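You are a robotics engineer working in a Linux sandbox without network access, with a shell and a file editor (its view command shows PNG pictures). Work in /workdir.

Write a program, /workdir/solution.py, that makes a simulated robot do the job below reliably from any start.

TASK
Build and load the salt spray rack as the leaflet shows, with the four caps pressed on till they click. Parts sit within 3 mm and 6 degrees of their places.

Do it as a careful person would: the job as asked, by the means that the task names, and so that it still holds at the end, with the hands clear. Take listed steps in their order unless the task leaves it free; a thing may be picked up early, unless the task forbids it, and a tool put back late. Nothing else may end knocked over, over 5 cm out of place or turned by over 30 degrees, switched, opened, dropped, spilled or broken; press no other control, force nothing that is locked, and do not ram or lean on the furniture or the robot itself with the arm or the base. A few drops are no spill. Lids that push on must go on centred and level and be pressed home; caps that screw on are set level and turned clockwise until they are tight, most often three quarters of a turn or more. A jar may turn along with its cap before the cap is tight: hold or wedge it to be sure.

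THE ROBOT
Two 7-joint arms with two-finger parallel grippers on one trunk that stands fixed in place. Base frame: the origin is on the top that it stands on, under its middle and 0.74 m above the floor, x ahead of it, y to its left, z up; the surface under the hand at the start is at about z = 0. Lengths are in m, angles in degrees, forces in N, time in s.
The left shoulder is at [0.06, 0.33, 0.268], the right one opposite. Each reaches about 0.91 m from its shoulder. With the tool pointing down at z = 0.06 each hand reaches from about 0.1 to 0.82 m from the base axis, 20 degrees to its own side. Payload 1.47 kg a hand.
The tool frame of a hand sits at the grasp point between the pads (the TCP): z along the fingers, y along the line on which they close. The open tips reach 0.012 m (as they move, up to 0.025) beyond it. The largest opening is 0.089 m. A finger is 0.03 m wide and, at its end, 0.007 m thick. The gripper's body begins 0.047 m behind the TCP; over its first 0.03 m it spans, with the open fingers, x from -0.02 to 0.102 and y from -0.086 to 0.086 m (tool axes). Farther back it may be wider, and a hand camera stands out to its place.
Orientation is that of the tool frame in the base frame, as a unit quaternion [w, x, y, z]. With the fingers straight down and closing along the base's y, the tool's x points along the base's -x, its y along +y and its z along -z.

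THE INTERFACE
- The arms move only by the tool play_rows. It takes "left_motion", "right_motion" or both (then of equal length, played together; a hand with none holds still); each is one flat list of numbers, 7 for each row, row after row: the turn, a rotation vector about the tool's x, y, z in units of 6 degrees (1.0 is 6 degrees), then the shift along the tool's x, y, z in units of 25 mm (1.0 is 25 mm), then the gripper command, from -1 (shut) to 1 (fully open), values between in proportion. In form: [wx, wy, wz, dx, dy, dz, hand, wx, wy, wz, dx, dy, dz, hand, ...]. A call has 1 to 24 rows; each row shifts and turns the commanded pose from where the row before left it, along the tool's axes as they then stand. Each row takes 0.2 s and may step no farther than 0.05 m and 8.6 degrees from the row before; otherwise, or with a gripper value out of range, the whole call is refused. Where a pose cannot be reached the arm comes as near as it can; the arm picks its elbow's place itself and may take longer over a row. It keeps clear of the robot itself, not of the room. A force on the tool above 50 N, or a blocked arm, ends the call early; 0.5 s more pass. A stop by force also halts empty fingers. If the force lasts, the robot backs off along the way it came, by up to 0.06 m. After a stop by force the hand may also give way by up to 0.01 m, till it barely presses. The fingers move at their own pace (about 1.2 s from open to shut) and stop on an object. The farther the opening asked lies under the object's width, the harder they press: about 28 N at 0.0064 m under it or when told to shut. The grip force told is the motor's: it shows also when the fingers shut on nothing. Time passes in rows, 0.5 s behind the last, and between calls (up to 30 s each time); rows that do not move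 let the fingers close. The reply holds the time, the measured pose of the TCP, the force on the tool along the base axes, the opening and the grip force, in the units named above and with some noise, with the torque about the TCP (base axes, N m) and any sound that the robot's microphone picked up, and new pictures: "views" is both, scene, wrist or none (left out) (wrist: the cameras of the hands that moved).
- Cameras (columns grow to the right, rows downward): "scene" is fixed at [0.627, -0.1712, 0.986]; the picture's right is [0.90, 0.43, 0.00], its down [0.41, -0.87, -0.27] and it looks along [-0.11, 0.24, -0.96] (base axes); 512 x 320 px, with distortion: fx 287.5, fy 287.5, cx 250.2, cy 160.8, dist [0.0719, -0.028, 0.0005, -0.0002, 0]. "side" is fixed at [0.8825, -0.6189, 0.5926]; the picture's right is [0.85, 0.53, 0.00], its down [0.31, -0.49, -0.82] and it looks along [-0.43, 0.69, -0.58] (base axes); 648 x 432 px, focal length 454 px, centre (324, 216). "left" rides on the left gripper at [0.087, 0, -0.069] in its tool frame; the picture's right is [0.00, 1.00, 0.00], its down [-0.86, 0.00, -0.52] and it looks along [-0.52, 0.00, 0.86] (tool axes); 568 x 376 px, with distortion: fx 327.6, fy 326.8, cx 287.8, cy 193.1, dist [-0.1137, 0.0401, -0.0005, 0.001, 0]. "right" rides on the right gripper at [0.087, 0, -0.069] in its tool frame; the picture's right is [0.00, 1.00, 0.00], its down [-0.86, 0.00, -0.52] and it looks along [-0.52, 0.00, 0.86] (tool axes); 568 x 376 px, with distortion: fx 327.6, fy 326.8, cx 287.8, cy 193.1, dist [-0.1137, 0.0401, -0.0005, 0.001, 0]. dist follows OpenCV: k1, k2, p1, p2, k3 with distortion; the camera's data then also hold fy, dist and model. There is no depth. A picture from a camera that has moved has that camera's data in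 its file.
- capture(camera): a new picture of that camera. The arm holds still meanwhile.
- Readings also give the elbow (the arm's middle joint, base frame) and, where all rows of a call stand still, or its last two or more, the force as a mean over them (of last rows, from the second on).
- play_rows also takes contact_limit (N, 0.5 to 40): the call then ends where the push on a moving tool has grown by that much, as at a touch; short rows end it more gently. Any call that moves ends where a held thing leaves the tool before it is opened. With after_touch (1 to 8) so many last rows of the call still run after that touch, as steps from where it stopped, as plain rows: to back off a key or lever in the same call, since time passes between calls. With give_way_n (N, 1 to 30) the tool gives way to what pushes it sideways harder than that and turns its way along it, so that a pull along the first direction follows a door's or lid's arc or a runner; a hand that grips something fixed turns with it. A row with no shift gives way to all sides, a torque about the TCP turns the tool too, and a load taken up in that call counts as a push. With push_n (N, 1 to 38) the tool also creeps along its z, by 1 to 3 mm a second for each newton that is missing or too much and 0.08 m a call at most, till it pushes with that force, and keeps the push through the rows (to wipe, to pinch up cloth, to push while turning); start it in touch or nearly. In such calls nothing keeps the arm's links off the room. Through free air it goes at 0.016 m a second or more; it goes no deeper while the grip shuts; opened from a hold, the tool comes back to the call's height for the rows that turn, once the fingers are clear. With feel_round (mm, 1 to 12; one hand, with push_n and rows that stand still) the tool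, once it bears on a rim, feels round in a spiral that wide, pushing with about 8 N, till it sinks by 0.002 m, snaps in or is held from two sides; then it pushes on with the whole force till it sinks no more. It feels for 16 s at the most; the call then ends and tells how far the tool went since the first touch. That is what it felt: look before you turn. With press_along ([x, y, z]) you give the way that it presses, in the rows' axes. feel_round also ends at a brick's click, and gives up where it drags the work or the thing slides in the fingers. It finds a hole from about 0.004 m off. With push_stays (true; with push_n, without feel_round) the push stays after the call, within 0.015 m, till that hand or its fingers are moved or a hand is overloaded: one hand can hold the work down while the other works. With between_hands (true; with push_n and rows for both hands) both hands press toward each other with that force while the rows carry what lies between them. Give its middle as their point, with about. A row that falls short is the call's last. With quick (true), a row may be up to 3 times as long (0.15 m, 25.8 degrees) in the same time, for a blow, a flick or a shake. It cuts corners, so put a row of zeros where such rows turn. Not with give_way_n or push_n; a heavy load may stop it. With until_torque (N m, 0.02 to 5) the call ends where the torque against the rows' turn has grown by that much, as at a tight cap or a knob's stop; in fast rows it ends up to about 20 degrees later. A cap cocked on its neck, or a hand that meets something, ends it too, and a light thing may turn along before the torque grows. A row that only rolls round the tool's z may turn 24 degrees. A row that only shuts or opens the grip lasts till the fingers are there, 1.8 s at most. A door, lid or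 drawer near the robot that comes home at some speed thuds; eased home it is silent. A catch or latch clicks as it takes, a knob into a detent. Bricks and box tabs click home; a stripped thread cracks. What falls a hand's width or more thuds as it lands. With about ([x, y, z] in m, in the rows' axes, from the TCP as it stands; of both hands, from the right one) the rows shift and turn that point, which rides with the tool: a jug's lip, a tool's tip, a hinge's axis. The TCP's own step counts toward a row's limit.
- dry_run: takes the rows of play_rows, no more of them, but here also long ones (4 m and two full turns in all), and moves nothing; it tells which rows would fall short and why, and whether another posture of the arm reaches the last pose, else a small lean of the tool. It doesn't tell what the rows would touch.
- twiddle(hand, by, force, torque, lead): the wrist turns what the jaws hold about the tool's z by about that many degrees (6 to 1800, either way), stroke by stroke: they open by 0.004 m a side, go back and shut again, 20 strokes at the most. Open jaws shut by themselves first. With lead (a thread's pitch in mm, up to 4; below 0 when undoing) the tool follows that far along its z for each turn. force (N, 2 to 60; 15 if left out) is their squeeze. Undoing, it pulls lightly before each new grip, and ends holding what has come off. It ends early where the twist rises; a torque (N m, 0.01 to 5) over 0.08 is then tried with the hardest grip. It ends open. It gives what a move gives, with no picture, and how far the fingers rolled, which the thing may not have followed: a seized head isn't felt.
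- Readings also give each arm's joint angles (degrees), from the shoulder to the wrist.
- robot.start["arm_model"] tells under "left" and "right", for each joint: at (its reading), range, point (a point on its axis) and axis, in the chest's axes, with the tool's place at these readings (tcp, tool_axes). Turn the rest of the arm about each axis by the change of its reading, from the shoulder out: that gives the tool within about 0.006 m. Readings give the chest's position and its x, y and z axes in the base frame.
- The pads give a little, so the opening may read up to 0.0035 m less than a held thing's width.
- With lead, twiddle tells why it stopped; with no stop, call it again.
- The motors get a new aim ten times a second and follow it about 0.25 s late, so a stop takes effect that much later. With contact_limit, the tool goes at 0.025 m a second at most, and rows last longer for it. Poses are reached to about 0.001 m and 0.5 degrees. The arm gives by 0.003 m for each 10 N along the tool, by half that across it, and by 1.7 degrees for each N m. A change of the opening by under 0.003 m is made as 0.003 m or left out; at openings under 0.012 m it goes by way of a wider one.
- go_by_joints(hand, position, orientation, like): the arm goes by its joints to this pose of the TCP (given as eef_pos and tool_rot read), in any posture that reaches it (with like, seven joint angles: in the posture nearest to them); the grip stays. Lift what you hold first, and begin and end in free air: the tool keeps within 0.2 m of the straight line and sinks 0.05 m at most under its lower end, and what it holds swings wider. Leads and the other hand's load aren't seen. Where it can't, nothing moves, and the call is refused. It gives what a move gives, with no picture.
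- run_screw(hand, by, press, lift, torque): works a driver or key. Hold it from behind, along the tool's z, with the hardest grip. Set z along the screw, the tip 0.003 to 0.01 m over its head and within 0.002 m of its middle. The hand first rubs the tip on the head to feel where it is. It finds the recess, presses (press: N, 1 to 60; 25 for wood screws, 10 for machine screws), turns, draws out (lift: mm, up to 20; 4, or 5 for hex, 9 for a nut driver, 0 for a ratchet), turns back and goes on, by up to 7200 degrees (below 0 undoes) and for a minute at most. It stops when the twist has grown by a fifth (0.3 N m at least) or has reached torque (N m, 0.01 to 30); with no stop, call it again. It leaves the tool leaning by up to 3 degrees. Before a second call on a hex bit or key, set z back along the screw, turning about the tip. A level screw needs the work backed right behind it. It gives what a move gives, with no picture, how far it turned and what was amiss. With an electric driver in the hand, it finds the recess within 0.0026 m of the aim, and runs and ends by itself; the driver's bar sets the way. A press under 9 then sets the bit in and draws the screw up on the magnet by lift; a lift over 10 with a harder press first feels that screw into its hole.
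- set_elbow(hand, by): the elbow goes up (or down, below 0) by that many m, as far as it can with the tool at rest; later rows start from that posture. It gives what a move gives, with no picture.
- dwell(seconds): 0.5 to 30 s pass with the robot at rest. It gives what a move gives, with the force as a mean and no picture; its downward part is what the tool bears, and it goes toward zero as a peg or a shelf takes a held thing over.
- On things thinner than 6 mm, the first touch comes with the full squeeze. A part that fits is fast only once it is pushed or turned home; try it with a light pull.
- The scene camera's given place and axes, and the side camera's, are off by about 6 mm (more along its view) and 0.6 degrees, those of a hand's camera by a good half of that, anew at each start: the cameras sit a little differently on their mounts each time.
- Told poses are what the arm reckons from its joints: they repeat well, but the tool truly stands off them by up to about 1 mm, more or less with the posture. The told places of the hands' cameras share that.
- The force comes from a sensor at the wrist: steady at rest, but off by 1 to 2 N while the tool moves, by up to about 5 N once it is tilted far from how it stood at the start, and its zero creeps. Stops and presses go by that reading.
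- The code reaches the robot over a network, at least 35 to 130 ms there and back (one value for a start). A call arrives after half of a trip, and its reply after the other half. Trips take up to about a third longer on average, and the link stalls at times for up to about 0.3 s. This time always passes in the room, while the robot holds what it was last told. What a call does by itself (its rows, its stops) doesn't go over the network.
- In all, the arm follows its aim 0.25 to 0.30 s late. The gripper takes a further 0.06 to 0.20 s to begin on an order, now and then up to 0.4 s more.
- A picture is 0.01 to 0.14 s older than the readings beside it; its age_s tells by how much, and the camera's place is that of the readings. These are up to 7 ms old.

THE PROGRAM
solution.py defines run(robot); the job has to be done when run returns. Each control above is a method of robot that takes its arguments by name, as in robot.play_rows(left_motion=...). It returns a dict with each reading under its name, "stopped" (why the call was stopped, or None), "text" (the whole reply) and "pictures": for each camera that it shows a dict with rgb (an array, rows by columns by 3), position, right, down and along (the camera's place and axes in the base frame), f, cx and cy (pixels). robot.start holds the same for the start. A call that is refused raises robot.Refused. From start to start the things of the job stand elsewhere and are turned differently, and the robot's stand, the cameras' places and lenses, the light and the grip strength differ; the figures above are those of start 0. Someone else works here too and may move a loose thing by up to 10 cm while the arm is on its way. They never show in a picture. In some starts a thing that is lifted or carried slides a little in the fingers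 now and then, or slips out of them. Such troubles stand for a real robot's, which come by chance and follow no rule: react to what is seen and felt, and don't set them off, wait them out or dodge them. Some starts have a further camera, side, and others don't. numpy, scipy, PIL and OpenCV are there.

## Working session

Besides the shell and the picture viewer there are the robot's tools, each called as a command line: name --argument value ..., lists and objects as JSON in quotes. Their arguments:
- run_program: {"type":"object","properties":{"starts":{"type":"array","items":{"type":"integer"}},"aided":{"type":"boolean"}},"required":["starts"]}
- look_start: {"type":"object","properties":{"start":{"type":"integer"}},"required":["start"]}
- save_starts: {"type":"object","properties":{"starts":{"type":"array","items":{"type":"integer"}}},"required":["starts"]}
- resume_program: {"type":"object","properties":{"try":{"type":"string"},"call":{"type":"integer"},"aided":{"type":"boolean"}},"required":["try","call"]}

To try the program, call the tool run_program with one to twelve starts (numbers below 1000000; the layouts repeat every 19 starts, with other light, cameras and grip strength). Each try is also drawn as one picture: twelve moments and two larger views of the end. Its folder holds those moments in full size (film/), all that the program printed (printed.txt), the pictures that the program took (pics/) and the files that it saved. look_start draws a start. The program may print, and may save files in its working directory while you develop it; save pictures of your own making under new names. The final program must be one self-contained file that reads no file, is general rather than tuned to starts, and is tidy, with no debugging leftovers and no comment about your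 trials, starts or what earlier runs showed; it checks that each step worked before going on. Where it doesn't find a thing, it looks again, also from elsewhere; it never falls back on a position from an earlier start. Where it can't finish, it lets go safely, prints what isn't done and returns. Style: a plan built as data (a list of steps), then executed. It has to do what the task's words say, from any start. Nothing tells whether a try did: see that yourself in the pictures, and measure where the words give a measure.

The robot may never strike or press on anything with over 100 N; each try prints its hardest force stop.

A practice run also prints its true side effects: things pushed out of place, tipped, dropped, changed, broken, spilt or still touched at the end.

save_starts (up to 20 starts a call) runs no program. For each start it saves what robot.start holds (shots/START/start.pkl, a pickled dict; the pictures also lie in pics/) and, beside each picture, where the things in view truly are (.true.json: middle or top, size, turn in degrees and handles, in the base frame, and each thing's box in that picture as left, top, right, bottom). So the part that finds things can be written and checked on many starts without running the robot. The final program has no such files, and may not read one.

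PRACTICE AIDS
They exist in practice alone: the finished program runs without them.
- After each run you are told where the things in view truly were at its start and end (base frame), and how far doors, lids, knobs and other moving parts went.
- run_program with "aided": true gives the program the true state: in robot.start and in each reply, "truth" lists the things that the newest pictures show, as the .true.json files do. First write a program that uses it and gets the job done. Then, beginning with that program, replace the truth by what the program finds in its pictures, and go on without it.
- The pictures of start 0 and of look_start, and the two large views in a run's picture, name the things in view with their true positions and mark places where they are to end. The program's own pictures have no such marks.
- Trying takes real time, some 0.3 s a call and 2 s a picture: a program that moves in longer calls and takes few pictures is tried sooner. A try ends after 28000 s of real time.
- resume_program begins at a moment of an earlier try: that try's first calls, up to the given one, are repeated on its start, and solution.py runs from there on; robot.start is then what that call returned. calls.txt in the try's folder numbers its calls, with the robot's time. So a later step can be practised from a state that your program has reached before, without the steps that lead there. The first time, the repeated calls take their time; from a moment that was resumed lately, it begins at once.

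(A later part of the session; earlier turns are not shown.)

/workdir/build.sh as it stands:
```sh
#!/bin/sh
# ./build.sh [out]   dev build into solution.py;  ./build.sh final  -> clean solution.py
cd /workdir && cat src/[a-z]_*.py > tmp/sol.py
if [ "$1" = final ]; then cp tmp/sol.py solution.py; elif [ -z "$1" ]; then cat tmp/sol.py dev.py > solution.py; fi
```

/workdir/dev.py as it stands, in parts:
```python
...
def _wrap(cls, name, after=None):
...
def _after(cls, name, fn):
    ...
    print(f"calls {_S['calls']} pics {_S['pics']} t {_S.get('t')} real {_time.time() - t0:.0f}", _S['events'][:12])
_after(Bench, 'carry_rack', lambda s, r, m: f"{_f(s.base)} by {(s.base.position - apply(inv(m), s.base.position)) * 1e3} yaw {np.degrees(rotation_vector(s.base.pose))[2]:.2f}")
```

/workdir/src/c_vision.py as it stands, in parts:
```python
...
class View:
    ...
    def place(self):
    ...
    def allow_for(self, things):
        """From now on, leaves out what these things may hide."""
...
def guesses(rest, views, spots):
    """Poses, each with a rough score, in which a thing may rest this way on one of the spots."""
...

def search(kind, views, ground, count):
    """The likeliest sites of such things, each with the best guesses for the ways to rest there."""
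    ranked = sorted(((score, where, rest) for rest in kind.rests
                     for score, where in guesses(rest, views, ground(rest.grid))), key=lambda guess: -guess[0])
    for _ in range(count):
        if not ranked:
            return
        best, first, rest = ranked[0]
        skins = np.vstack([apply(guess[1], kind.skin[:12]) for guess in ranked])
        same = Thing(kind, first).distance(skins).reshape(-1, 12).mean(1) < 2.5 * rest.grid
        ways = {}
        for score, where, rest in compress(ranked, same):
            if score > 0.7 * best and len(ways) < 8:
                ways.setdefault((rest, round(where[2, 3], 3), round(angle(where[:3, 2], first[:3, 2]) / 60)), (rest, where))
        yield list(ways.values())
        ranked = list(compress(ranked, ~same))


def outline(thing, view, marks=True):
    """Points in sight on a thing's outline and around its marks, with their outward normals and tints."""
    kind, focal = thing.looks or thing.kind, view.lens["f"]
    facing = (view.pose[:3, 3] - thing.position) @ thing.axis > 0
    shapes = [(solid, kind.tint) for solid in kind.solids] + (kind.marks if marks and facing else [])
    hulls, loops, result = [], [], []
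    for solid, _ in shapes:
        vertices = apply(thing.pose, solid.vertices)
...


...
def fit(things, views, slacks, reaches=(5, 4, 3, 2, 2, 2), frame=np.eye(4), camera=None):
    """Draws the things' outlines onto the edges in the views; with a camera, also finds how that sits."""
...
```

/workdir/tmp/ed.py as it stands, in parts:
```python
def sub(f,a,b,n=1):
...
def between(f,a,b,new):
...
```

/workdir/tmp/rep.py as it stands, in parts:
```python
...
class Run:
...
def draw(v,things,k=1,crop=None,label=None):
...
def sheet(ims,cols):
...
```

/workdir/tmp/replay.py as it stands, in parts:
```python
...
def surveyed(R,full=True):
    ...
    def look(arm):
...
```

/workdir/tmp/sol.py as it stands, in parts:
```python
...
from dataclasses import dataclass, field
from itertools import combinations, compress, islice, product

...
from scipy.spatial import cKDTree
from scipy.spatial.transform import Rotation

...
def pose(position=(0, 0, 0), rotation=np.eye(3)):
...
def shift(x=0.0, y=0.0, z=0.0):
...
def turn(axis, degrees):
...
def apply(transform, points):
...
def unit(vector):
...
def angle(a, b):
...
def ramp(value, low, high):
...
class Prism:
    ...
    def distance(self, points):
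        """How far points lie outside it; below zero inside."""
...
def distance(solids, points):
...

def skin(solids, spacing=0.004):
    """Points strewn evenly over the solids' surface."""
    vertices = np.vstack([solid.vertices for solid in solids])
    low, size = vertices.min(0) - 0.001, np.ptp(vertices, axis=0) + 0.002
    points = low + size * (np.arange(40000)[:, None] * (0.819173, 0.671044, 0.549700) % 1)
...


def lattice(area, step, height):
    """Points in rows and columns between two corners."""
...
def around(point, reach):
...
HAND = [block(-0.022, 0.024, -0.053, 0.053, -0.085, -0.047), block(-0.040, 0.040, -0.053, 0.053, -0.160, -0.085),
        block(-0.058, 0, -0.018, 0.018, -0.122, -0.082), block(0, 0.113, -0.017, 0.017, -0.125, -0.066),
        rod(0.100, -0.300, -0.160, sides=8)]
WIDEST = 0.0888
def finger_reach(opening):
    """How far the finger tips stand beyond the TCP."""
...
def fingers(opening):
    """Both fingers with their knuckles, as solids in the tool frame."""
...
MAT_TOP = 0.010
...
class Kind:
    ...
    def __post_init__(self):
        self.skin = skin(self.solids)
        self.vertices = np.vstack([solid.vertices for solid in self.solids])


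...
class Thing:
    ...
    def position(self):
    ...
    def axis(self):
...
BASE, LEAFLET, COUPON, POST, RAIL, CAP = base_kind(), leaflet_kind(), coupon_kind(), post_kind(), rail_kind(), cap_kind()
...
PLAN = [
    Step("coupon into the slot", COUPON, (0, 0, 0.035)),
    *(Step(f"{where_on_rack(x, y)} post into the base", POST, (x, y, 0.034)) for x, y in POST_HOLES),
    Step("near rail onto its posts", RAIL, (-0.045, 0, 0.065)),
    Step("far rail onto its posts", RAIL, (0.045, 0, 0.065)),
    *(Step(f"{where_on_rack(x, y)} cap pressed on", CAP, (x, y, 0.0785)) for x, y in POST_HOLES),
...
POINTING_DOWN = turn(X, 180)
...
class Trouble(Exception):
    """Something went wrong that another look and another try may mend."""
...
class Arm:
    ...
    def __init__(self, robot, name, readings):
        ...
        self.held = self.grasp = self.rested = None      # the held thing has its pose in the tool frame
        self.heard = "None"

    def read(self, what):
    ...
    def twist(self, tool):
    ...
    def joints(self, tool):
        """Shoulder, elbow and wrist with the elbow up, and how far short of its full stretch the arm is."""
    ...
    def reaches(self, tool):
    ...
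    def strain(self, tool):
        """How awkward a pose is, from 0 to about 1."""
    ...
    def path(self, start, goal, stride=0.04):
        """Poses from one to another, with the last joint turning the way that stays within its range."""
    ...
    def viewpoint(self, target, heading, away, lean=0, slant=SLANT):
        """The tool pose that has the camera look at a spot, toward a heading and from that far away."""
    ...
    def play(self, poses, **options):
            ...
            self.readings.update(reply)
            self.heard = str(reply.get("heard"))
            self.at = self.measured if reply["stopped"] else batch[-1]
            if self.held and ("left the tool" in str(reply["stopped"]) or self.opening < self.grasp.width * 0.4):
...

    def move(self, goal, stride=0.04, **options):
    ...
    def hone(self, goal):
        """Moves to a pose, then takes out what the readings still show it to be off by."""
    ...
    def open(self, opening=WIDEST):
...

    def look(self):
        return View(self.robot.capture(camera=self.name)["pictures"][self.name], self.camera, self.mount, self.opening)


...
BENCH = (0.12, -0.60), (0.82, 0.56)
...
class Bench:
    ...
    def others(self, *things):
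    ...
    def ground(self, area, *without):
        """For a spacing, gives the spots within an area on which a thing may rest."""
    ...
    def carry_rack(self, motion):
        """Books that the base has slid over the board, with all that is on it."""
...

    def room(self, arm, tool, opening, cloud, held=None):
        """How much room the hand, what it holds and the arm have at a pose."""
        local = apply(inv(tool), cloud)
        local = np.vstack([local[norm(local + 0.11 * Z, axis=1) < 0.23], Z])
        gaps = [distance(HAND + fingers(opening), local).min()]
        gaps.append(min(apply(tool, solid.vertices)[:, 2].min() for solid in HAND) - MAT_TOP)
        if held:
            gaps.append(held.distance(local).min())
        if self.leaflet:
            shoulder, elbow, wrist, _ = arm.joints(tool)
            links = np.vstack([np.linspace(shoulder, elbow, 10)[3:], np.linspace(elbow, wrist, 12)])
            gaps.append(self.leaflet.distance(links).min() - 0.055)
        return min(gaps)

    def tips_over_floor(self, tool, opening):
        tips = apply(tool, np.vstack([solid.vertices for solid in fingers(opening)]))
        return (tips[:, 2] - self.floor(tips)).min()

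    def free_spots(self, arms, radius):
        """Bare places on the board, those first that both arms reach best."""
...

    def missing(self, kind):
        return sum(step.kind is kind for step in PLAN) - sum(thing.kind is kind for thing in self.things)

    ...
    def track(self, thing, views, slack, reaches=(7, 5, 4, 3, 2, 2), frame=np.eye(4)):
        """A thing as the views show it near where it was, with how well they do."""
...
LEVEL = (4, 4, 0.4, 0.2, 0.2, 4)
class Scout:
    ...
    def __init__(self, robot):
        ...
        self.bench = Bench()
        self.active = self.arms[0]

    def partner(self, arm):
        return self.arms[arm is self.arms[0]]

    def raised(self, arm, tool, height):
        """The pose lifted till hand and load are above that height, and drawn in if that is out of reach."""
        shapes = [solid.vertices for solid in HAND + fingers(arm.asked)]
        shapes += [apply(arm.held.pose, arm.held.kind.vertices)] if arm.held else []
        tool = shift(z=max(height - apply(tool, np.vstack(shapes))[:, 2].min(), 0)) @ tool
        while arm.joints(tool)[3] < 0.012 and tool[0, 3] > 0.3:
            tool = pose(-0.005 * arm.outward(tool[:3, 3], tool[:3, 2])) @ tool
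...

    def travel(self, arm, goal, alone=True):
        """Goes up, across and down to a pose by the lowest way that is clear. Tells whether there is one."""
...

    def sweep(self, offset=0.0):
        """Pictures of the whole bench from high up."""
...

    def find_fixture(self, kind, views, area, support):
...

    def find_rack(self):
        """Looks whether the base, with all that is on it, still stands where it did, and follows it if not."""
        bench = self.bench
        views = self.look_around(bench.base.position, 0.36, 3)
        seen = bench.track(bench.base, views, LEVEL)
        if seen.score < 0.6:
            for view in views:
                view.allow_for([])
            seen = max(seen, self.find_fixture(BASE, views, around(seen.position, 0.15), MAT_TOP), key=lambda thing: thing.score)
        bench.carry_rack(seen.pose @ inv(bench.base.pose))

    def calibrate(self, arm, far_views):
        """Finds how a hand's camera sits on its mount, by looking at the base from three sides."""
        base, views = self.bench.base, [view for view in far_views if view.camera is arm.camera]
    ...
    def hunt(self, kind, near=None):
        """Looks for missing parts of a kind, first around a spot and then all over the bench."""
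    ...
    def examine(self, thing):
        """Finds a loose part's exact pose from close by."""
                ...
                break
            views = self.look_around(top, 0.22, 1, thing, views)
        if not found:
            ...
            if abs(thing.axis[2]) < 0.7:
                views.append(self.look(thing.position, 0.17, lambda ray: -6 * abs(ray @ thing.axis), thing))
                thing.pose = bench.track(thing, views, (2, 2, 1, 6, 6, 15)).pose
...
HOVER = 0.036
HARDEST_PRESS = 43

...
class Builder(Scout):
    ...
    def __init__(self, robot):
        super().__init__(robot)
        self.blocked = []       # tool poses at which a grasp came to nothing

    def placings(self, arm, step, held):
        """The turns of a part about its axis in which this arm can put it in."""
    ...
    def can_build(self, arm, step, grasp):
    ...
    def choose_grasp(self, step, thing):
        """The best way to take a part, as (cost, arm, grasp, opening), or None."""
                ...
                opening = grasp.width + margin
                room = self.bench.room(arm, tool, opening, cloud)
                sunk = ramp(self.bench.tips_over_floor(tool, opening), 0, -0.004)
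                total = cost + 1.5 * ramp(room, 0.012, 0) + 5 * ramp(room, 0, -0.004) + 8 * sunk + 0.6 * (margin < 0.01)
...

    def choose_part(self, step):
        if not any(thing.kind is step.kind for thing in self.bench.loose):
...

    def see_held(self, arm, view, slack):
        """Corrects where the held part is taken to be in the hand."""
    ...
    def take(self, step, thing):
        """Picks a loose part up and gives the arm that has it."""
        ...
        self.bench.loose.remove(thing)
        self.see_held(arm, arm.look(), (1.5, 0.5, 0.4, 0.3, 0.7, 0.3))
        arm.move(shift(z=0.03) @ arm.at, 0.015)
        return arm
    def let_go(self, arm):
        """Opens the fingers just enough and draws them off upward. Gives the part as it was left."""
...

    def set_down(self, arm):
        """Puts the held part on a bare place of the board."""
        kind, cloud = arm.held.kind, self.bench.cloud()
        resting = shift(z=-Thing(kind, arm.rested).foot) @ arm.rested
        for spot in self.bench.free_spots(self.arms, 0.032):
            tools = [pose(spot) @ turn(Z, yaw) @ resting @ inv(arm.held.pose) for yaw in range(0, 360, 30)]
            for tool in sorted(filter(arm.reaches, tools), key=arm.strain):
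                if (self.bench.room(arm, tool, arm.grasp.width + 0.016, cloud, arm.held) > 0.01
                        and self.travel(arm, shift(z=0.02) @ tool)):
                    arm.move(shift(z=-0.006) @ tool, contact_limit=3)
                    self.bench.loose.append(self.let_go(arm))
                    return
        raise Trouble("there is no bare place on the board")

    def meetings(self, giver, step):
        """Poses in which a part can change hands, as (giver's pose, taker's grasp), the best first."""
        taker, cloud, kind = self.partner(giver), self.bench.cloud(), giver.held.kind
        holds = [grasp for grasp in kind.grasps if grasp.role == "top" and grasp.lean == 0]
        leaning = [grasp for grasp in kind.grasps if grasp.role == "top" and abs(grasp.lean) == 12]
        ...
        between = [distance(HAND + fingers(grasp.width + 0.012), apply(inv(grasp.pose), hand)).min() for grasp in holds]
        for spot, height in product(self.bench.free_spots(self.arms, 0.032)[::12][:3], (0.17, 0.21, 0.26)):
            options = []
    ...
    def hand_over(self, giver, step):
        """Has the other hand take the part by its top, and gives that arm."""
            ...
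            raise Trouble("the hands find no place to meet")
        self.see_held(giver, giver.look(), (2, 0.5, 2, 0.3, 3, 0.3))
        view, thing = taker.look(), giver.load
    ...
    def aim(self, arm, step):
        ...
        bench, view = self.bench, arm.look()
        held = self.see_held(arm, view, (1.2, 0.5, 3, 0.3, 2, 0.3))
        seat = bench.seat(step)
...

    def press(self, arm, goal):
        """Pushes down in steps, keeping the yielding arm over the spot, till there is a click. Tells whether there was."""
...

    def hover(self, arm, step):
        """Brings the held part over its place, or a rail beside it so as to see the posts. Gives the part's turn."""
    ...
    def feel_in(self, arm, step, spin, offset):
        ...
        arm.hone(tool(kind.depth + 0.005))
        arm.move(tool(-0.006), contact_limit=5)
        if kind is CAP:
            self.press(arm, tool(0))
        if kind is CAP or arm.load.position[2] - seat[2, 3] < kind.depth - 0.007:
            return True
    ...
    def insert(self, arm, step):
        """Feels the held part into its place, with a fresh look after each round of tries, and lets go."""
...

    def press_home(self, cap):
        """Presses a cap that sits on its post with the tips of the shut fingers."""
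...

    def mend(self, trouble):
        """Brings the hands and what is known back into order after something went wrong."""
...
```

```bash
cd /workdir && cat > tmp/e1.py <<'EOF'
import sys; sys.path.insert(0,'tmp')
from ed import *
# ---- search per colour
between('C','def search(','def outline(','''def search(kind, views, ground, count):
    """The likeliest sites of such things, each with the best guesses for the ways to rest there."""
    for _, rests in groupby(kind.rests, lambda rest: rest.colour):
        ranked = sorted(((score, where, rest) for rest in rests
                         for score, where in guesses(rest, views, ground(rest.grid))), key=lambda guess: -guess[0])
        for _ in range(count):
            if not ranked:
                break
            best, first, rest = ranked[0]
            skins = np.vstack([apply(guess[1], kind.skin[:12]) for guess in ranked])
            same = Thing(kind, first).distance(skins).reshape(-1, 12).mean(1) < 2.5 * rest.grid
            ways = {}
            for score, where, rest in compress(ranked, same):
                if score > 0.7 * best and len(ways) < 8:
                    ways.setdefault((rest, round(where[2, 3], 3), round(angle(where[:3, 2], first[:3, 2]) / 60)), (rest, where))
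            yield list(ways.values())
            ranked = list(compress(ranked, ~same))


''')
sub('A','combinations, compress, islice','combinations, compress, groupby, islice')
sub('A','from scipy.spatial.transform','from scipy.spatial.distance import cdist\nfrom scipy.spatial.transform')
# ---- clicks
sub('D','self.heard = "None"','self.clicks = 0')
sub('D','''            self.heard = str(reply.get("heard"))
''','''            self.clicks += any(sound in str(reply.get("heard")) for sound in ("snap", "click"))
''')
# ---- room, free spots
between('E','    def room(','    def tips_over_floor','''    def room(self, arm, tool, opening, cloud, held=None):
        """How much room the hand, what it holds and the arm have at a pose."""
        local, solids = apply(inv(tool), cloud), HAND + fingers(opening)
        local = np.vstack([local[norm(local + 0.11 * Z, axis=1) < 0.23], Z])
        gaps = [distance(solids, local).min(), apply(tool, vertices_of(HAND))[:, 2].min() - MAT_TOP]
        if held:
            gaps.append(held.distance(local).min())
        if self.leaflet:
            shoulder, elbow, wrist, _ = arm.joints(tool)
            links = np.vstack([np.linspace(shoulder, elbow, 10)[3:], np.linspace(elbow, wrist, 12)])
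            gaps.append(self.leaflet.distance(links).min() - 0.055)
            gaps.append(self.leaflet.distance(apply(tool, vertices_of(solids))).min() - 0.004)
        return min(gaps)

''')
sub('E','np.vstack([solid.vertices for solid in fingers(opening)])','vertices_of(fingers(opening))')
sub('A','''def skin(solids, spacing=0.004):
    """Points strewn evenly over the solids' surface."""
    vertices = np.vstack([solid.vertices for solid in solids])
''','''def vertices_of(solids):
    return np.vstack([solid.vertices for solid in solids])


def skin(solids, spacing=0.004):
    """Points strewn evenly over the solids' surface."""
    vertices = vertices_of(solids)
''')
sub('B','np.vstack([solid.vertices for solid in self.solids])','vertices_of(self.solids)')
between('E','    def free_spots(','    def missing(','''    def free_spots(self, arms):
        """Bare places on the board, those first that have room around them and that both arms reach well."""
        spots, cloud = lattice(BENCH, 0.02, MAT_TOP).reshape(-1, 3), self.cloud()
        spots = spots[self.mat.distance(spots) < -0.02]
        room = (cdist(spots[:, :2], cloud[:, :2]) - 0.3 * np.minimum(cloud[:, 2], 0.12)).min(1)
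        spots, room = spots[room > 0.015], room[room > 0.015]
        reach = np.max([norm(spots - arm.shoulder, axis=1) for arm in arms], axis=0)
        return spots[np.argsort(reach + 0.25 * ramp(room, 0.045, 0.015))]

    def next_step(self, kind):
        return next(step for step in PLAN if step.kind is kind and step not in self.built)

''')
# ---- looks from new directions
sub('F','''        self.active = self.arms[0]

''','''        self.active = self.arms[0]
        self.looks = []         # each spot that was looked at, with the line of sight

''')
between('F','    def look(self','    def sweep(','''    def look(self, target, away, subject=None, along=np.zeros(3)):
        """A picture of a spot from a new side on which it shows well, if need be along some axis."""
        obstacles = cKDTree(self.bench.cloud(*[subject] if subject else []))
        earlier = [ray for spot, ray in self.looks[::-1] if norm(spot - target) < 0.01]
        cloud, options = self.bench.cloud(), []
        for arm, heading, lean, farther in product(self.arms, range(0, 360, 20), (0, 15, 30), (0, 0.07)):
            tool = arm.viewpoint(target, heading, away + farther, lean)
            if not arm.held and arm.reaches(tool):
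                ray = apply(tool, arm.mount[:3, 3]) - target
                hidden = ramp(obstacles.query(np.linspace(target, target + ray, 16)[2:])[0].min(), 0.022, 0.005)
                stale = sum(weight * ramp(angle(ray, old), 42, 10) for weight, old in zip((2, 2, 0.7, 0.5, 0.3, 0.3), earlier))
                cost = stale + 2 * hidden - 6 * abs(unit(ray) @ along) + lean / 50 + 10 * farther + arm.strain(tool) / 2
                cost += abs(arm.twist(tool) - arm.twist(arm.at)) / 500 + 0.4 * (arm is not self.active)
                options.append((cost + norm(target - arm.shoulder) * 3, arm, tool, ray))
        for _, arm, tool, ray in sorted(options, key=lambda option: option[0]):
            if self.bench.room(arm, tool, WIDEST, cloud) > 0.015:
                arm.asked = WIDEST
                if self.travel(arm, tool):
                    self.looks.append((target, ray))
                    return arm.look()
        raise Trouble("no place to look from")

    def look_around(self, target, away, count, subject=None):
        return [self.look(target, away, subject) for _ in range(count)]

''')
sub('F','views = self.look_around(top, 0.22, 1, thing, views)','views.append(self.look(top, 0.22, thing))')
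sub('F','self.look(thing.position, 0.17, lambda ray: -6 * abs(ray @ thing.axis), thing)','self.look(thing.position, 0.17, thing, thing.axis)')
between('F','        shapes = [solid.vertices for solid in HAND','        while arm.joints','''        corners = vertices_of(HAND + fingers(arm.asked))
        if arm.held:
            corners = np.vstack([corners, apply(arm.held.pose, arm.held.kind.vertices)])
        tool = shift(z=max(height - apply(tool, corners)[:, 2].min(), 0)) @ tool
''')
between('F','    def find_rack(','    def calibrate(','''    def find_rack(self):
        """Looks whether the base, with all that is on it, still stands where it did, and follows it if not."""
        bench = self.bench
        views = self.look_around(bench.base.position + 0.04 * Z, 0.31, 3)
        seen = bench.track(bench.base, views, LEVEL)
        if seen.score < 0.6:
            for view in views:
                view.allow_for([])
            seen = max(seen, self.find_fixture(BASE, views, around(seen.position, 0.15), MAT_TOP), key=lambda thing: thing.score)
        bench.carry_rack(seen.pose @ inv(bench.base.pose))
        return views

''')
# ---- builder
sub('G','HARDEST_PRESS = 43','PRESS_IN_GRASP, PRESS_WITH_TIPS = 17, 42      # N')
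sub('G','room = self.bench.room(arm, tool, opening, cloud)\n','room = min(self.bench.room(arm, shift(z=lift) @ tool, opening, cloud) for lift in (0, 0.03))\n')
sub('G','''        self.see_held(arm, arm.look(), (1.5, 0.5, 0.4, 0.3, 0.7, 0.3))
''','')
sub('G','(2, 0.5, 2, 0.3, 3, 0.3)','(0.7, 0.5, 2, 0.3, 3, 0.3)')
sub('G','(1.2, 0.5, 3, 0.3, 2, 0.3)','(0.3, 0.5, 3, 0.3, 2, 0.3)')
between('G','    def set_down(','    def meetings(','''    def set_down(self, arm):
        """Puts the held part on a bare place of the board, where it can be taken up again well."""
        bench, kind = self.bench, arm.held.kind
        resting, cloud, options = shift(z=-Thing(kind, arm.rested).foot) @ arm.rested, bench.cloud(), []
        for spot, yaw in product(bench.free_spots(self.arms)[::2], range(0, 360, 45)):
            thing = Thing(kind, pose(spot) @ turn(Z, yaw) @ resting)
            tool = thing.pose @ inv(arm.held.pose)
            if arm.reaches(tool) and bench.room(arm, tool, arm.grasp.width + 0.016, cloud, arm.held) > 0.01:
                options.append((self.cost_of_taking(bench.next_step(kind), thing) + arm.strain(tool), tool))
            if len(options) == 16:
                break
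        for _, tool in sorted(options, key=lambda option: option[0]):
            if self.travel(arm, shift(z=0.015) @ tool):
                arm.move(shift(z=-0.008) @ tool, 0.0025, contact_limit=3)
                return bench.loose.append(self.let_go(arm))
        raise Trouble("there is no bare place on the board")

''')
between('G','    def choose_part(','    def see_held(','''    def cost_of_taking(self, step, thing):
        return (self.choose_grasp(step, thing) or (99,))[0]

''')
sub('G','self.bench.free_spots(self.arms, 0.032)[::12][:3]','self.bench.free_spots(self.arms)[::8][:3]')
between('G','    def press(','    def hover(','''    def press(self, arm, goal, most):
        """Pushes down in steps, keeping the yielding arm over the spot, till there is a click or that much force."""
        idle, clicks = arm.read("ft_force")[2], arm.clicks
        while arm.clicks == clicks and arm.at[2, 3] > goal[2, 3] - 0.05:
            missing, now = most - abs(arm.read("ft_force")[2] - idle), arm.measured
            nudge = (goal - now)[:3, 3] * (1, 1, 0) - Z * np.clip(missing * 0.0005, 0.001, 0.003)
            if missing < 1.5 or not arm.move(pose(arm.at[:3, 3] + nudge, goal[:3, :3] @ now[:3, :3].T @ arm.at[:3, :3])):
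                break
        arm.move(shift(z=0.001) @ arm.measured, 0.01)

''')
sub('G','''        arm.move(tool(-0.006), contact_limit=5)
        if kind is CAP:
            self.press(arm, tool(0))
''','''        arm.move(tool(-0.006), 0.0025, contact_limit=3 if kind is COUPON else 5)
        if kind is CAP:
            self.press(arm, tool(0), PRESS_IN_GRASP)
''')
between('G','    def press_home(','    def mend(','''    def press_home(self, step):
        """Presses a cap that sits on its post with the tips of the shut fingers."""
        cloud = self.bench.cloud(self.bench.built[step])
        top = self.bench.seat(step)[:3, 3] + (0.0085 + finger_reach(0)) * Z
        options = [(arm, pose(top) @ turn(Z, yaw) @ POINTING_DOWN) for arm in self.arms for yaw in range(0, 360, 15)]
        for arm, tool in sorted(options, key=lambda option: option[0].strain(option[1]) + norm(option[0].at - option[1]) / 4
                                + (option[0] is not self.active)):
            if arm.reaches(tool) and self.bench.room(arm, tool, 0, cloud) > 0.005 and self.travel(arm, shift(z=0.03) @ tool):
                arm.open(0)
                arm.hone(shift(z=0.014) @ tool)
                arm.move(shift(z=-0.006) @ tool, 0.0025, contact_limit=5)
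                self.press(arm, tool, PRESS_WITH_TIPS)
                arm.move(shift(z=0.045) @ tool)
                return arm.open(0.035)
        raise Trouble("there is no way to press the cap")

    def sight(self, step, views):
        """The part of a step as the views show it in or over its seat, and how far it is from having sunk in."""
        kind, seat, tries = step.kind, self.bench.seat(step), []
        for view in views:
            view.allow_for(self.bench.others(self.bench.built.get(step)))
        foot = shift(z=kind.vertices[:, 2].min())
        lifts = np.arange(0, kind.depth + 0.003, 0.005) if len(views) > 1 else (0,)
        for lift, lean in product(lifts, (0, -3.5, 3.5) if kind is COUPON else (0,)):
            tries.append(Thing(kind, shift(z=lift) @ seat @ foot @ turn(Y, lean) @ inv(foot)))
            fit(tries[-1:], views, (1.5, 1.5, 2, 1, 1, 3) if len(views) > 1 else (1.5, 1.5, 0.5, 0.5, 0.5, 3))
        seen = max(tries, key=lambda thing: thing.score - 10 * abs(thing.position[2] - seat[2, 3]))
        off = seen.position - seat[:3, 3]
        return seen, max(abs(off[2]), norm(off[:2]) * 0.6, angle(seen.axis, Z) * 0.0005)

    def verify(self, step, views):
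        """Books a step as done if its part is seen in its seat, from close by if these views leave a doubt."""
        bench = self.bench
        for doubts in range(3):
            seen, off = self.sight(step, views)
            if doubts == 2 or seen.score > 0.55 and off < (0.0025 if len(views) > 1 else 0.0015):
                break
            if doubts:
                self.find_rack()
            views = self.look_around(bench.seat(step)[:3, 3], 0.20, 2 + doubts, bench.built.get(step))
        bench.built.pop(step, None)
        if seen.score > 0.35 and (off < 0.003 or step.kind is CAP and angle(seen.axis, Z) < 8):
            bench.built[step] = seen
            if step.kind is CAP and (step not in self.clicked or off > 0.003):
                self.press_home(step)
                self.clicked.add(step)
        elif seen.score > 0.5:
            bench.loose.append(seen)
        else:
            self.hunt(step.kind, seen.position)

    def inspect(self):
        """Checks that all that was built in is still in place."""
        views = self.find_rack()
        for step in list(self.bench.built):
            covered = step.kind is POST and any(s.kind is RAIL and s.place[0] == step.place[0] for s in self.bench.built)
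            if not covered:
                self.verify(step, views)

    def attempt(self, step):
        """Brings a part nearer to its place, or into it."""
        parts = [thing for thing in self.bench.loose if thing.kind is step.kind]
        if not parts:
            return self.verify(step, [])
        thing = min(parts, key=lambda thing: self.cost_of_taking(step, thing) - thing.score / 2)
        self.examine(thing)
        arm = self.take(step, thing)
        if arm.grasp.role == "foot":
            arm = self.hand_over(arm, step)
            if step.kind is CAP:
                return self.set_down(arm)
        if not self.can_build(arm, step, arm.grasp):
            return self.set_down(arm)
        clicks = arm.clicks
        self.insert(arm, step)
        if arm.clicks > clicks:
            self.clicked.add(step)
        return self.verify(step, [] if step.kind is COUPON else [arm.look()])

''')
sub('G','''        self.blocked = []       # tool poses at which a grasp came to nothing
''','''        self.blocked = []       # tool poses at which a grasp came to nothing
        self.clicked = set()    # steps whose caps have been pressed home
''')
EOF
python3 tmp/e1.py && ./build.sh && cat > tmp/t11.py <<'EOF'
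from replay import *
for d,ns in (('009_start57',[(162,165)]),('009_start59',[(99,102)]),('009_start58',[(175,178)])):
    R=Run(d); b=surveyed(R,False)
    for n in ns:
        vs=[b.view(k) for k in n]
        seen,off=b.sight(S.PLAN[0],vs)
        print(d,(seen.position-b.bench.seat(S.PLAN[0])[:3,3])*1e3,S.angle(seen.axis,S.Z),seen.score,off)
EOF
cd tmp && OMP_NUM_THREADS=1 python3 t11.py
```

```text
009_start57 [ 2.5 -0.6  0.4] 3.2360441399233846 0.89570794807167 0.0016180220699616922
009_start59 [-2.3 -1.5 -0.5] 3.8223159019452706 0.6158620701473531 0.0019111579509726354
009_start58 [-0.5 -0.1  2.3] 0.2452599525154642 0.6963948694887621 0.002273113692057127
```

```bash
cd /workdir && grep 'sight coupon' runs/009_start58/log.txt; cat > tmp/t12.py <<'EOF'
from replay import *
out=[]
for d,ns in (('009_start59',(99,102)),('009_start58',(175,178))):
    R=Run(d); b=surveyed(R,False)
    vs=[b.view(k) for k in ns]
    seen,off=b.sight(S.PLAN[0],vs)
    out+=[draw(v,[seen],2,(seen.position,420,380)) for v in vs]
sheet(out,2)
EOF
cd tmp && OMP_NUM_THREADS=1 python3 t12.py
```

```text
 172    sight coupon into the slot [] coupon[439.3 -46.8  69.8] t0 s0.00 off [ 0. -0.  0.]
 178    sight coupon into the slot [v175, v178] coupon[439.8 -49.6  72.4] t0 s0.73 off [ 0.5 -2.8  2.6]
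 390     sight coupon into the slot [v383, v386, v390] coupon[439.4 -50.3  68.5] t0 s0.87 off [-0.8 -0.3 -1.3]
 648     sight coupon into the slot [v640, v643, v648] coupon[439.3 -50.8  69.7] t1 s0.86 off [-1.3 -0.2 -0.1]
 876    sight coupon into the slot [v869, v873, v876] coupon[439.3 -51.9  70.2] t1 s0.91 off [-0.3 -1.1  0.4]
```

View /workdir/tmp/v.png

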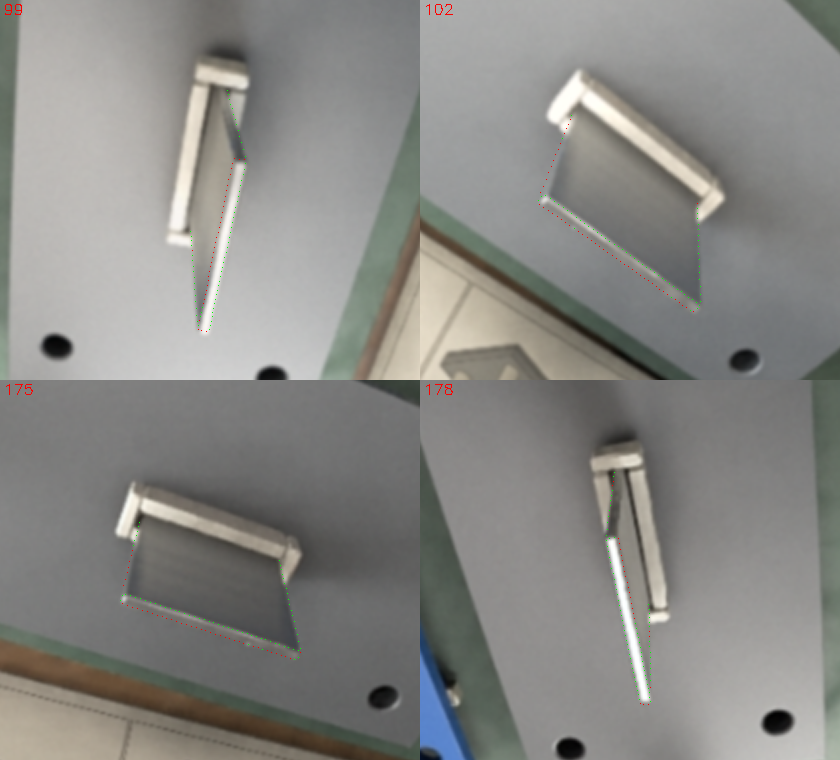

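```bash
cd /workdir && python3 - <<'EOF'
import sys; sys.path.insert(0,'tmp')
from ed import *
sub('G','''        return seen, max(abs(off[2]), norm(off[:2]) * 0.6, angle(seen.axis, Z) * 0.0005)''','''        return seen, max(abs(off[2]) * (0.6 if kind is COUPON else 1), norm(off[:2]) * 0.6, angle(seen.axis, Z) * 0.0005)''')
sub('dev.py',"_after(Bench, 'carry_rack'","_wrap(Builder, 'choose_grasp') if 0 else None\n_after(Bench, 'carry_rack'")
EOF
./build.sh && python3 -c "
import solution" && cd tmp && OMP_NUM_THREADS=1 python3 replay.py 009_start58
```

```text
009_start58 [ 0.  -0.3 22. ] [1.6 0.  0.5][-0.2, -0.14, 0.34] [ 0.5  1.8 -3.7][0.49, -0.03, -0.01]
   15 rai0.88 rai0.88 pos0.82 pos0.79 pos0.77 pos0.75 yel0.81 yel0.66 bla0.78 bla0.72 cap0.99 cap0.98 cap0.95 cap0.95 cou0.84 59s
```

run_program --starts '[60,78,73,70]'

```text
start 60: the program ran to its end; ended at 696 s after 539 calls; force stops 0; side effects: none; picture: runs/010_start60/film.png
truly, at the start (base frame, m): steel coupon middle [0.345, 0.25, 0.045], turned 90.0 degrees; rack post middle [0.355, -0.23, 0.058], turned 90.0 degrees; rack post middle [0.355, -0.295, 0.058], turned 90.0 degrees; rack post middle [0.425, -0.23, 0.058], turned 90.0 degrees; rack post middle [0.425, -0.295, 0.058], turned 90.0 degrees; hanging rail middle [0.503, -0.05, 0.023], turned 90.0 degrees; yellow zinc specimen bolt middle [0.425, 0.13, 0.04], turned 90.0 degrees; black oxide specimen bolt middle [0.278, 0.263, 0.03], turned 173.0 degrees; hanging rail middle [0.565, -0.05, 0.023], turned 90.0 degrees; yellow zinc specimen bolt middle [0.618, 0.115, 0.03], turned -56.0 degrees; black oxide specimen bolt middle [0.452, 0.248, 0.04], turned -38.0 degrees; post cap middle [0.609, -0.246, 0.009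], turned -12.0 degrees; post cap middle [0.614, -0.153, 0.009], turned -40.0 degrees; post cap middle [0.218, -0.353, 0.009], turned -162.0 degrees; post cap middle [0.613, -0.371, 0.011], turned 91.0 degrees; salt spray rack leaflet middle [0.193, -0.06, 0.133], turned 89.0 degrees
truly, at the end (base frame, m): steel coupon middle [0.388, -0.051, 0.069], turned 90.0 degrees; rack post middle [0.345, -0.145, 0.068], turned 92.0 degrees; rack post middle [0.345, 0.045, 0.068], turned 159.0 degrees; rack post middle [0.435, -0.145, 0.068], turned 97.0 degrees; rack post middle [0.435, 0.045, 0.068], turned -164.0 degrees; hanging rail middle [0.345, -0.05, 0.099], turned 90.0 degrees; yellow zinc specimen bolt middle [0.425, 0.13, 0.04], turned 90.0 degrees; black oxide specimen bolt middle [0.278, 0.263, 0.03], turned 173.0 degrees; hanging rail middle [0.436, -0.05, 0.099], turned 90.0 degrees; yellow zinc specimen bolt middle [0.618, 0.115, 0.03], turned -56.0 degrees; black oxide specimen bolt middle [0.452, 0.248, 0.04], turned -38.0 degrees; post cap middle [0.341, -0.145, 0.131], turned -90.0 degrees; post cap middle [0.345, -0.145, 0.114], turned -96.0 degrees; post cap middle [0.218, -0.353, 0.009], turned -162.0 degrees; post cap middle [0.613, -0.371, 0.011], turned 91.0 degrees; blue t-shirt middle [0.238, -0.522, 0.044], its own corners (two of the hem, then the upper outer ends) [[0.23, -0.428, 0.003], [0.256, -0.532, 0.002], [0.109, -0.441, 0.012], [0.297, -0.453, 0.001]], the middle of its top edge [0.206, -0.632, 0.005], 12% lying open
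Not done (row 12 steps farther than a row can; nothing moved): near left cap pressed on; far right cap pressed on; far left cap pressed on; black bolt into the near rail; yellow bolt into the near rail; yellow bolt into the far rail; black bolt into the far rail
calls 539 pics 79 t 695.6 real 1281 ['433:there is no way to press the cap', '519:there is no way to press the cap']

start 78: the program ran to its end; ended at 975 s after 691 calls; force stops 0; side effects: none; picture: runs/010_start78/film.png
truly, at the start (base frame, m): steel coupon middle [0.395, 0.3, 0.045], turned 90.0 degrees; rack post middle [0.405, -0.18, 0.058], turned 90.0 degrees; rack post middle [0.405, -0.245, 0.058], turned 90.0 degrees; rack post middle [0.475, -0.18, 0.058], turned 90.0 degrees; rack post middle [0.475, -0.245, 0.058], turned 90.0 degrees; hanging rail middle [0.553, 0.0, 0.023], turned 90.0 degrees; yellow zinc specimen bolt middle [0.475, 0.18, 0.04], turned 90.0 degrees; black oxide specimen bolt middle [0.416, 0.356, 0.04], turned 81.0 degrees; hanging rail middle [0.615, 0.0, 0.023], turned 90.0 degrees; yellow zinc specimen bolt middle [0.336, 0.358, 0.01], turned 4.0 degrees; black oxide specimen bolt middle [0.453, 0.294, 0.04], turned 17.0 degrees; post cap middle [0.666, -0.141, 0.009], turned -77.0 degrees; post cap middle [0.393, -0.304, 0.019], turned 2.0 degrees; post cap middle [0.556, -0.153, 0.019], turned 37.0 degrees; post cap middle [0.674, 0.114, 0.009], turned -149.0 degrees; salt spray rack leaflet middle [0.246, 0.008, 0.133], turned 91.0 degrees
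truly, at the end (base frame, m): steel coupon middle [0.44, 0.0, 0.069], turned -90.0 degrees; rack post middle [0.395, -0.095, 0.068], turned 16.0 degrees; rack post middle [0.395, 0.095, 0.068], turned 179.0 degrees; rack post middle [0.485, 0.095, 0.068], turned 120.0 degrees; rack post middle [0.485, -0.095, 0.068], turned 94.0 degrees; hanging rail middle [0.395, 0.0, 0.099], turned 90.0 degrees; yellow zinc specimen bolt middle [0.475, 0.18, 0.04], turned 90.0 degrees; black oxide specimen bolt middle [0.416, 0.356, 0.04], turned 81.0 degrees; hanging rail middle [0.485, 0.0, 0.099], turned 90.0 degrees; yellow zinc specimen bolt middle [0.336, 0.358, 0.01], turned 4.0 degrees; black oxide specimen bolt middle [0.453, 0.294, 0.04], turned 17.0 degrees; post cap middle [0.395, 0.095, 0.114], turned 62.0 degrees; post cap middle [0.395, -0.095, 0.113], turned -19.0 degrees; post cap middle [0.396, -0.095, 0.13], turned 24.0 degrees; post cap middle [0.392, 0.094, 0.131], turned -31.0 degrees; blue t-shirt middle [0.288, -0.472, 0.044], its own corners (two of the hem, then the upper outer ends) [[0.28, -0.378, 0.003], [0.306, -0.482, 0.002], [0.159, -0.391, 0.012], [0.347, -0.403, 0.001]], the middle of its top edge [0.256, -0.582, 0.005], 12% lying open
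Not done (there is no way to press the cap): far right cap pressed on; far left cap pressed on; black bolt into the near rail; yellow bolt into the near rail; yellow bolt into the far rail; black bolt into the far rail
calls 691 pics 134 t 975.0 real 1682 ['358:there is no way to press the cap', '479:there is no way to press the cap', '543:there is no way to press the cap', '571:there is no way to press the cap', '596:there is no way to press the cap', '603:there is no way to press the cap', '629:there is no way to press the cap', '648:the base is not in sight', '656:there is no way to press the cap', '682:there is no way to press the cap', '688:there is no way to press the cap']

start 73: the program ran to its end; ended at 1105 s after 753 calls; force stops 1, the hardest at 57 N; side effects: none; picture: runs/010_start73/film.png
truly, at the start (base frame, m): steel coupon middle [0.445, 0.2, 0.045], turned 90.0 degrees; rack post middle [0.455, -0.28, 0.058], turned 90.0 degrees; rack post middle [0.455, -0.345, 0.058], turned 90.0 degrees; rack post middle [0.525, -0.28, 0.058], turned 90.0 degrees; rack post middle [0.525, -0.345, 0.058], turned 90.0 degrees; hanging rail middle [0.603, -0.1, 0.023], turned 90.0 degrees; yellow zinc specimen bolt middle [0.472, 0.078, 0.04], turned 48.0 degrees; black oxide specimen bolt middle [0.485, 0.205, 0.04], turned 162.0 degrees; hanging rail middle [0.665, -0.1, 0.023], turned 90.0 degrees; yellow zinc specimen bolt middle [0.719, 0.049, 0.03], turned -157.0 degrees; black oxide specimen bolt middle [0.463, 0.277, 0.01], turned 10.0 degrees; post cap middle [0.438, -0.432, 0.019], turned 48.0 degrees; post cap middle [0.649, -0.372, 0.019], turned -100.0 degrees; post cap middle [0.587, -0.295, 0.019], turned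 152.0 degrees; post cap middle [0.707, -0.011, 0.009], turned -170.0 degrees; salt spray rack leaflet middle [0.28, -0.084, 0.133], turned 90.0 degrees
truly, at the end (base frame, m): steel coupon middle [0.49, -0.101, 0.069], turned 90.0 degrees; rack post middle [0.445, -0.194, 0.068], turned 91.0 degrees; rack post middle [0.445, -0.004, 0.068], turned -124.0 degrees; rack post middle [0.535, -0.195, 0.068], turned -8.0 degrees; rack post middle [0.535, -0.005, 0.068], turned -156.0 degrees; hanging rail middle [0.445, -0.099, 0.099], turned 90.0 degrees; yellow zinc specimen bolt middle [0.472, 0.078, 0.04], turned 48.0 degrees; black oxide specimen bolt middle [0.485, 0.205, 0.04], turned 162.0 degrees; hanging rail middle [0.535, -0.099, 0.099], turned 90.0 degrees; yellow zinc specimen bolt middle [0.719, 0.049, 0.03], turned -157.0 degrees; black oxide specimen bolt middle [0.463, 0.277, 0.01], turned 10.0 degrees; post cap middle [0.445, -0.194, 0.113], turned 68.0 degrees; post cap middle [0.445, -0.193, 0.13], turned -110.0 degrees; post cap middle [0.449, -0.193, 0.147], turned -41.0 degrees; post cap middle [0.445, -0.004, 0.114], turned 11.0 degrees; blue t-shirt middle [0.338, -0.572, 0.044], its own corners (two of the hem, then the upper outer ends) [[0.33, -0.478, 0.003], [0.356, -0.582, 0.002], [0.209, -0.491, 0.012], [0.397, -0.503, 0.001]], the middle of its top edge [0.306, -0.682, 0.005], 12% lying open
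Not done (there is no way to press the cap): far right cap pressed on; far left cap pressed on; black bolt into the near rail; yellow bolt into the near rail; yellow bolt into the far rail; black bolt into the far rail
calls 753 pics 130 t 1105.0 real 1880 ['385:there is no way to press the cap', '422:the base is not in sight', '508:there is no way to press the cap', '666:there is no way to press the cap', '672:there is no way to press the cap', '684:there is no way to press the cap', '690:there is no way to press the cap', '697:there is no way to press the cap', '706:there is no way to press the cap', '713:there is no way to press the cap', '743:there is no way to press the cap', '750:there is no way to press the cap']

start 70: the program ran to its end; ended at 1271 s after 884 calls; force stops 0; side effects: none; picture: runs/010_start70/film.png
truly, at the start (base frame, m): steel coupon middle [0.445, 0.2, 0.045], turned 90.0 degrees; rack post middle [0.455, -0.28, 0.058], turned 90.0 degrees; rack post middle [0.455, -0.345, 0.058], turned 90.0 degrees; rack post middle [0.525, -0.28, 0.058], turned 90.0 degrees; rack post middle [0.525, -0.345, 0.058], turned 90.0 degrees; hanging rail middle [0.603, -0.1, 0.023], turned 90.0 degrees; yellow zinc specimen bolt middle [0.525, 0.08, 0.04], turned 90.0 degrees; black oxide specimen bolt middle [0.642, 0.164, 0.04], turned 59.0 degrees; hanging rail middle [0.665, -0.1, 0.023], turned 90.0 degrees; yellow zinc specimen bolt middle [0.436, 0.081, 0.04], turned 166.0 degrees; black oxide specimen bolt middle [0.647, 0.23, 0.04], turned -145.0 degrees; post cap middle [0.733, -0.329, 0.009], turned 32.0 degrees; post cap middle [0.379, -0.366, 0.011], turned 89.0 degrees; post cap middle [0.451, -0.436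, 0.019], turned 80.0 degrees; post cap middle [0.652, -0.427, 0.019], turned 109.0 degrees; salt spray rack leaflet middle [0.279, -0.113, 0.133], turned 92.0 degrees
truly, at the end (base frame, m): steel coupon middle [0.492, -0.1, 0.069], turned -90.0 degrees; rack post middle [0.445, -0.195, 0.068], turned 5.0 degrees; rack post middle [0.445, -0.004, 0.068], turned -128.0 degrees; rack post middle [0.535, -0.005, 0.068], turned -169.0 degrees; rack post middle [0.535, -0.194, 0.068], turned 98.0 degrees; hanging rail middle [0.445, -0.099, 0.099], turned 90.0 degrees; yellow zinc specimen bolt middle [0.525, 0.08, 0.04], turned 90.0 degrees; black oxide specimen bolt middle [0.642, 0.164, 0.04], turned 59.0 degrees; hanging rail middle [0.535, -0.1, 0.099], turned 90.0 degrees; yellow zinc specimen bolt middle [0.436, 0.081, 0.04], turned 166.0 degrees; black oxide specimen bolt middle [0.647, 0.23, 0.04], turned -145.0 degrees; post cap middle [0.445, -0.193, 0.13], turned 43.0 degrees; post cap middle [0.445, -0.005, 0.114], turned -10.0 degrees; post cap middle [0.445, -0.195, 0.113], turned 4.0 degrees; post cap middle [0.446, -0.194, 0.147], turned 141.0 degrees; blue t-shirt middle [0.338, -0.572, 0.044], its own corners (two of the hem, then the upper outer ends) [[0.33, -0.478, 0.003], [0.356, -0.582, 0.002], [0.209, -0.491, 0.012], [0.397, -0.503, 0.001]], the middle of its top edge [0.306, -0.682, 0.005], 12% lying open
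Not done (there is no way to press the cap): far right cap pressed on; far left cap pressed on; black bolt into the near rail; yellow bolt into the near rail; yellow bolt into the far rail; black bolt into the far rail
calls 884 pics 139 t 1271.0 real 2181 ['389:there is no way to press the cap', '429:the base is not in sight', '520:there is no way to press the cap', '533:the right arm was stopped on its way', '651:the fingers did not get hold of the cap', '676:the fingers did not get hold of the cap', '701:the fingers did not get hold of the cap', '850:there is no way to press the cap', '856:there is no way to press the cap', '868:there is no way to press the cap', '874:there is no way to press the cap', '881:there is no way to press the cap']
```

```bash
cd /workdir && cat > lg.sh <<'EOF'
#!/bin/sh
# lg.sh RUN FROM TO [maxlines]
d=$(ls -d /workdir/runs/*$1* | tail -1)
awk -v a=$2 -v b=$3 '$1>=a && $1<=b' $d/log.txt | grep -v 'hone\|feel_in\|< take\|> aim\|< aim True\|> verify\|> examine' | sed 's/  */ /g; s/stopped in row [0-9]* ([a-z]* hand): /STOP /' | cut -c1-${5:-135} | head -${4:-100}
EOF
chmod +x lg.sh; ./lg.sh 010_start60 395 540 110
```

```text
 401 < examine cap[ 614.7 -153.4 7.7] t0 s1.00
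 401 > take near right cap pressed on cap[ 614.7 -153.4 7.7] t0 s1.00
 406 track cap [v406] d[-0.3 0.4 0. ] r[0. 0. 1.2] s0.94
 411 . r [ 614.2 -152.6 31.2] F [0.6, 0.5, 0.3] w 0.0376 
 413 close_on True right top/0 w21.6 F27.9 off[ 0.2 0.3 -0.2] tw20
 414 > insert right near right cap pressed on
 418 track cap [v418] d[ 0. -0.3 -0.9] r[ 0. 0.2 -0. ] s0.70
 418 carry_rack base[391.2 -49.7 22. ] t0 s0.46 by [ 0.3 -0. 0. ] yaw 0.18
 423 . r [ 347.3 -144.6 145.8] F [0.0, 0.5, 0.6] w 0.0216 STOP the force on the to
 423 > press right P[ 346.1 -144.9 135.1] 17
 428 . r [ 346.6 -144. 136.6] F [-0.5, -0.6, 11.4] w 0.0216 
 429 . r [ 347.3 -143.8 136.3] F [-1.4, -0.5, 16.4] w 0.0216 
 433 sight near right cap pressed on [v433] cap[ 346.5 -144.4 112.7] t0 s0.89 off [-0. 0.4 0.2]
 433 > press_home near right cap pressed on
 433 !! press_home there is no way to press the cap
 433 > mend there is no way to press the cap
 433 > attempt near right cap pressed on
 442 < examine cap[ 608.8 -245.9 7.7] t0 s0.98
 442 > take near right cap pressed on cap[ 608.8 -245.9 7.7] t0 s0.98
 447 track cap [v447] d[-0.2 -0. 0.2] r[ 0. -0. 1.1] s0.94
 452 . r [ 608.9 -246.3 32.1] F [0.4, 0.7, 0.1] w 0.0384 
 454 close_on True right top/0 w21.6 F28.1 off[-0.4 -0.5 0.8] tw5
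 455 > insert right near right cap pressed on
 459 track cap [v459] d[-0. -0.3 0.2] r[ 0. 0.6 -0. ] s0.98
 459 < aim False 
 459 > find_rack
 472 track base [v466, v469, v472] d[-4. 0.2 0. ] r[-0. 0. -0.2] s0.67
 472 carry_rack base[387.2 -49.5 22. ] t0 s0.46 by [-4. 0.2 0. ] yaw 0.01
 472 < find_rack [v466, v469, v472] 
 479 track cap [v479] d[-0. -0.1 0.1] r[0. 0.4 0. ] s1.00
 479 < aim False 
 483 . r [ 342. -145.8 154.8] F [-0.5, -0.5, 6.7] w 0.0216 
 484 . r [ 342.4 -145.5 154.9] F [0.3, 0.8, 2.0] w 0.0216 STOP the force on the to
 484 > press right P[ 342.1 -145.5 137.2] 17
 486 . r [ 342.7 -145.2 154.9] F [-0.3, -0.3, 11.2] w 0.0216 
 487 . r [ 343. -144.8 154.6] F [-0.3, -0.3, 16.6] w 0.0216 
 488 . r [ 342.5 -145. 154.5] F [0.9, 1.2, 17.3] w 0.0216 
 489 . r [ 342.8 -144.9 154.4] F [0.4, 1.1, 18.9] w 0.0216 
 493 sight near right cap pressed on [v493] cap[ 341.2 -144.3 112.5] t0 s0.12 off [-1. 0.3 0. ]
 499 sight near right cap pressed on [v496, v499] cap[ 343.9 -143.8 112.6] t0 s0.23 off [1.7 0.7 0.1]
 499 > find_rack
 509 track base [v502, v506, v509] d[ 2.9 -0.5 0.4] r[-0.1 0. 0. ] s0.63
 509 carry_rack base[390. -50. 22.] t0 s0.46 by [ 2.9 -0.5 0.4] yaw 0.03
 509 < find_rack [v502, v506, v509] 
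 519 sight near right cap pressed on [v512, v515, v519] cap[ 345.9 -144.7 113.3] t0 s0.53 off [0.8 0.3 0.8]
 519 > press_home near right cap pressed on
 519 !! press_home there is no way to press the cap
 519 > mend there is no way to press the cap
 519 > attempt near right cap pressed on
 522 REFUSED play_rows row 12 steps farther than a row can; nothing moved
 522 > mend row 12 steps farther than a row can; nothing moved
 522 > attempt near right cap pressed on
 524 REFUSED play_rows row 12 steps farther than a row can; nothing moved
 524 > mend row 12 steps farther than a row can; nothing moved
 524 > attempt near right cap pressed on
 526 REFUSED play_rows row 12 steps farther than a row can; nothing moved
 526 > mend row 12 steps farther than a row can; nothing moved
 526 > attempt near right cap pressed on
 528 REFUSED play_rows row 12 steps farther than a row can; nothing moved
 528 > mend row 12 steps farther than a row can; nothing moved
 528 > attempt near right cap pressed on
 530 REFUSED play_rows row 12 steps farther than a row can; nothing moved
 530 > mend row 12 steps farther than a row can; nothing moved
 530 > attempt near right cap pressed on
 532 REFUSED play_rows row 12 steps farther than a row can; nothing moved
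 532 > mend row 12 steps farther than a row can; nothing moved
 532 > attempt near right cap pressed on
 534 REFUSED play_rows row 12 steps farther than a row can; nothing moved
 534 > mend row 12 steps farther than a row can; nothing moved
 534 > attempt near right cap pressed on
 536 REFUSED play_rows row 12 steps farther than a row can; nothing moved
 536 > mend 
```

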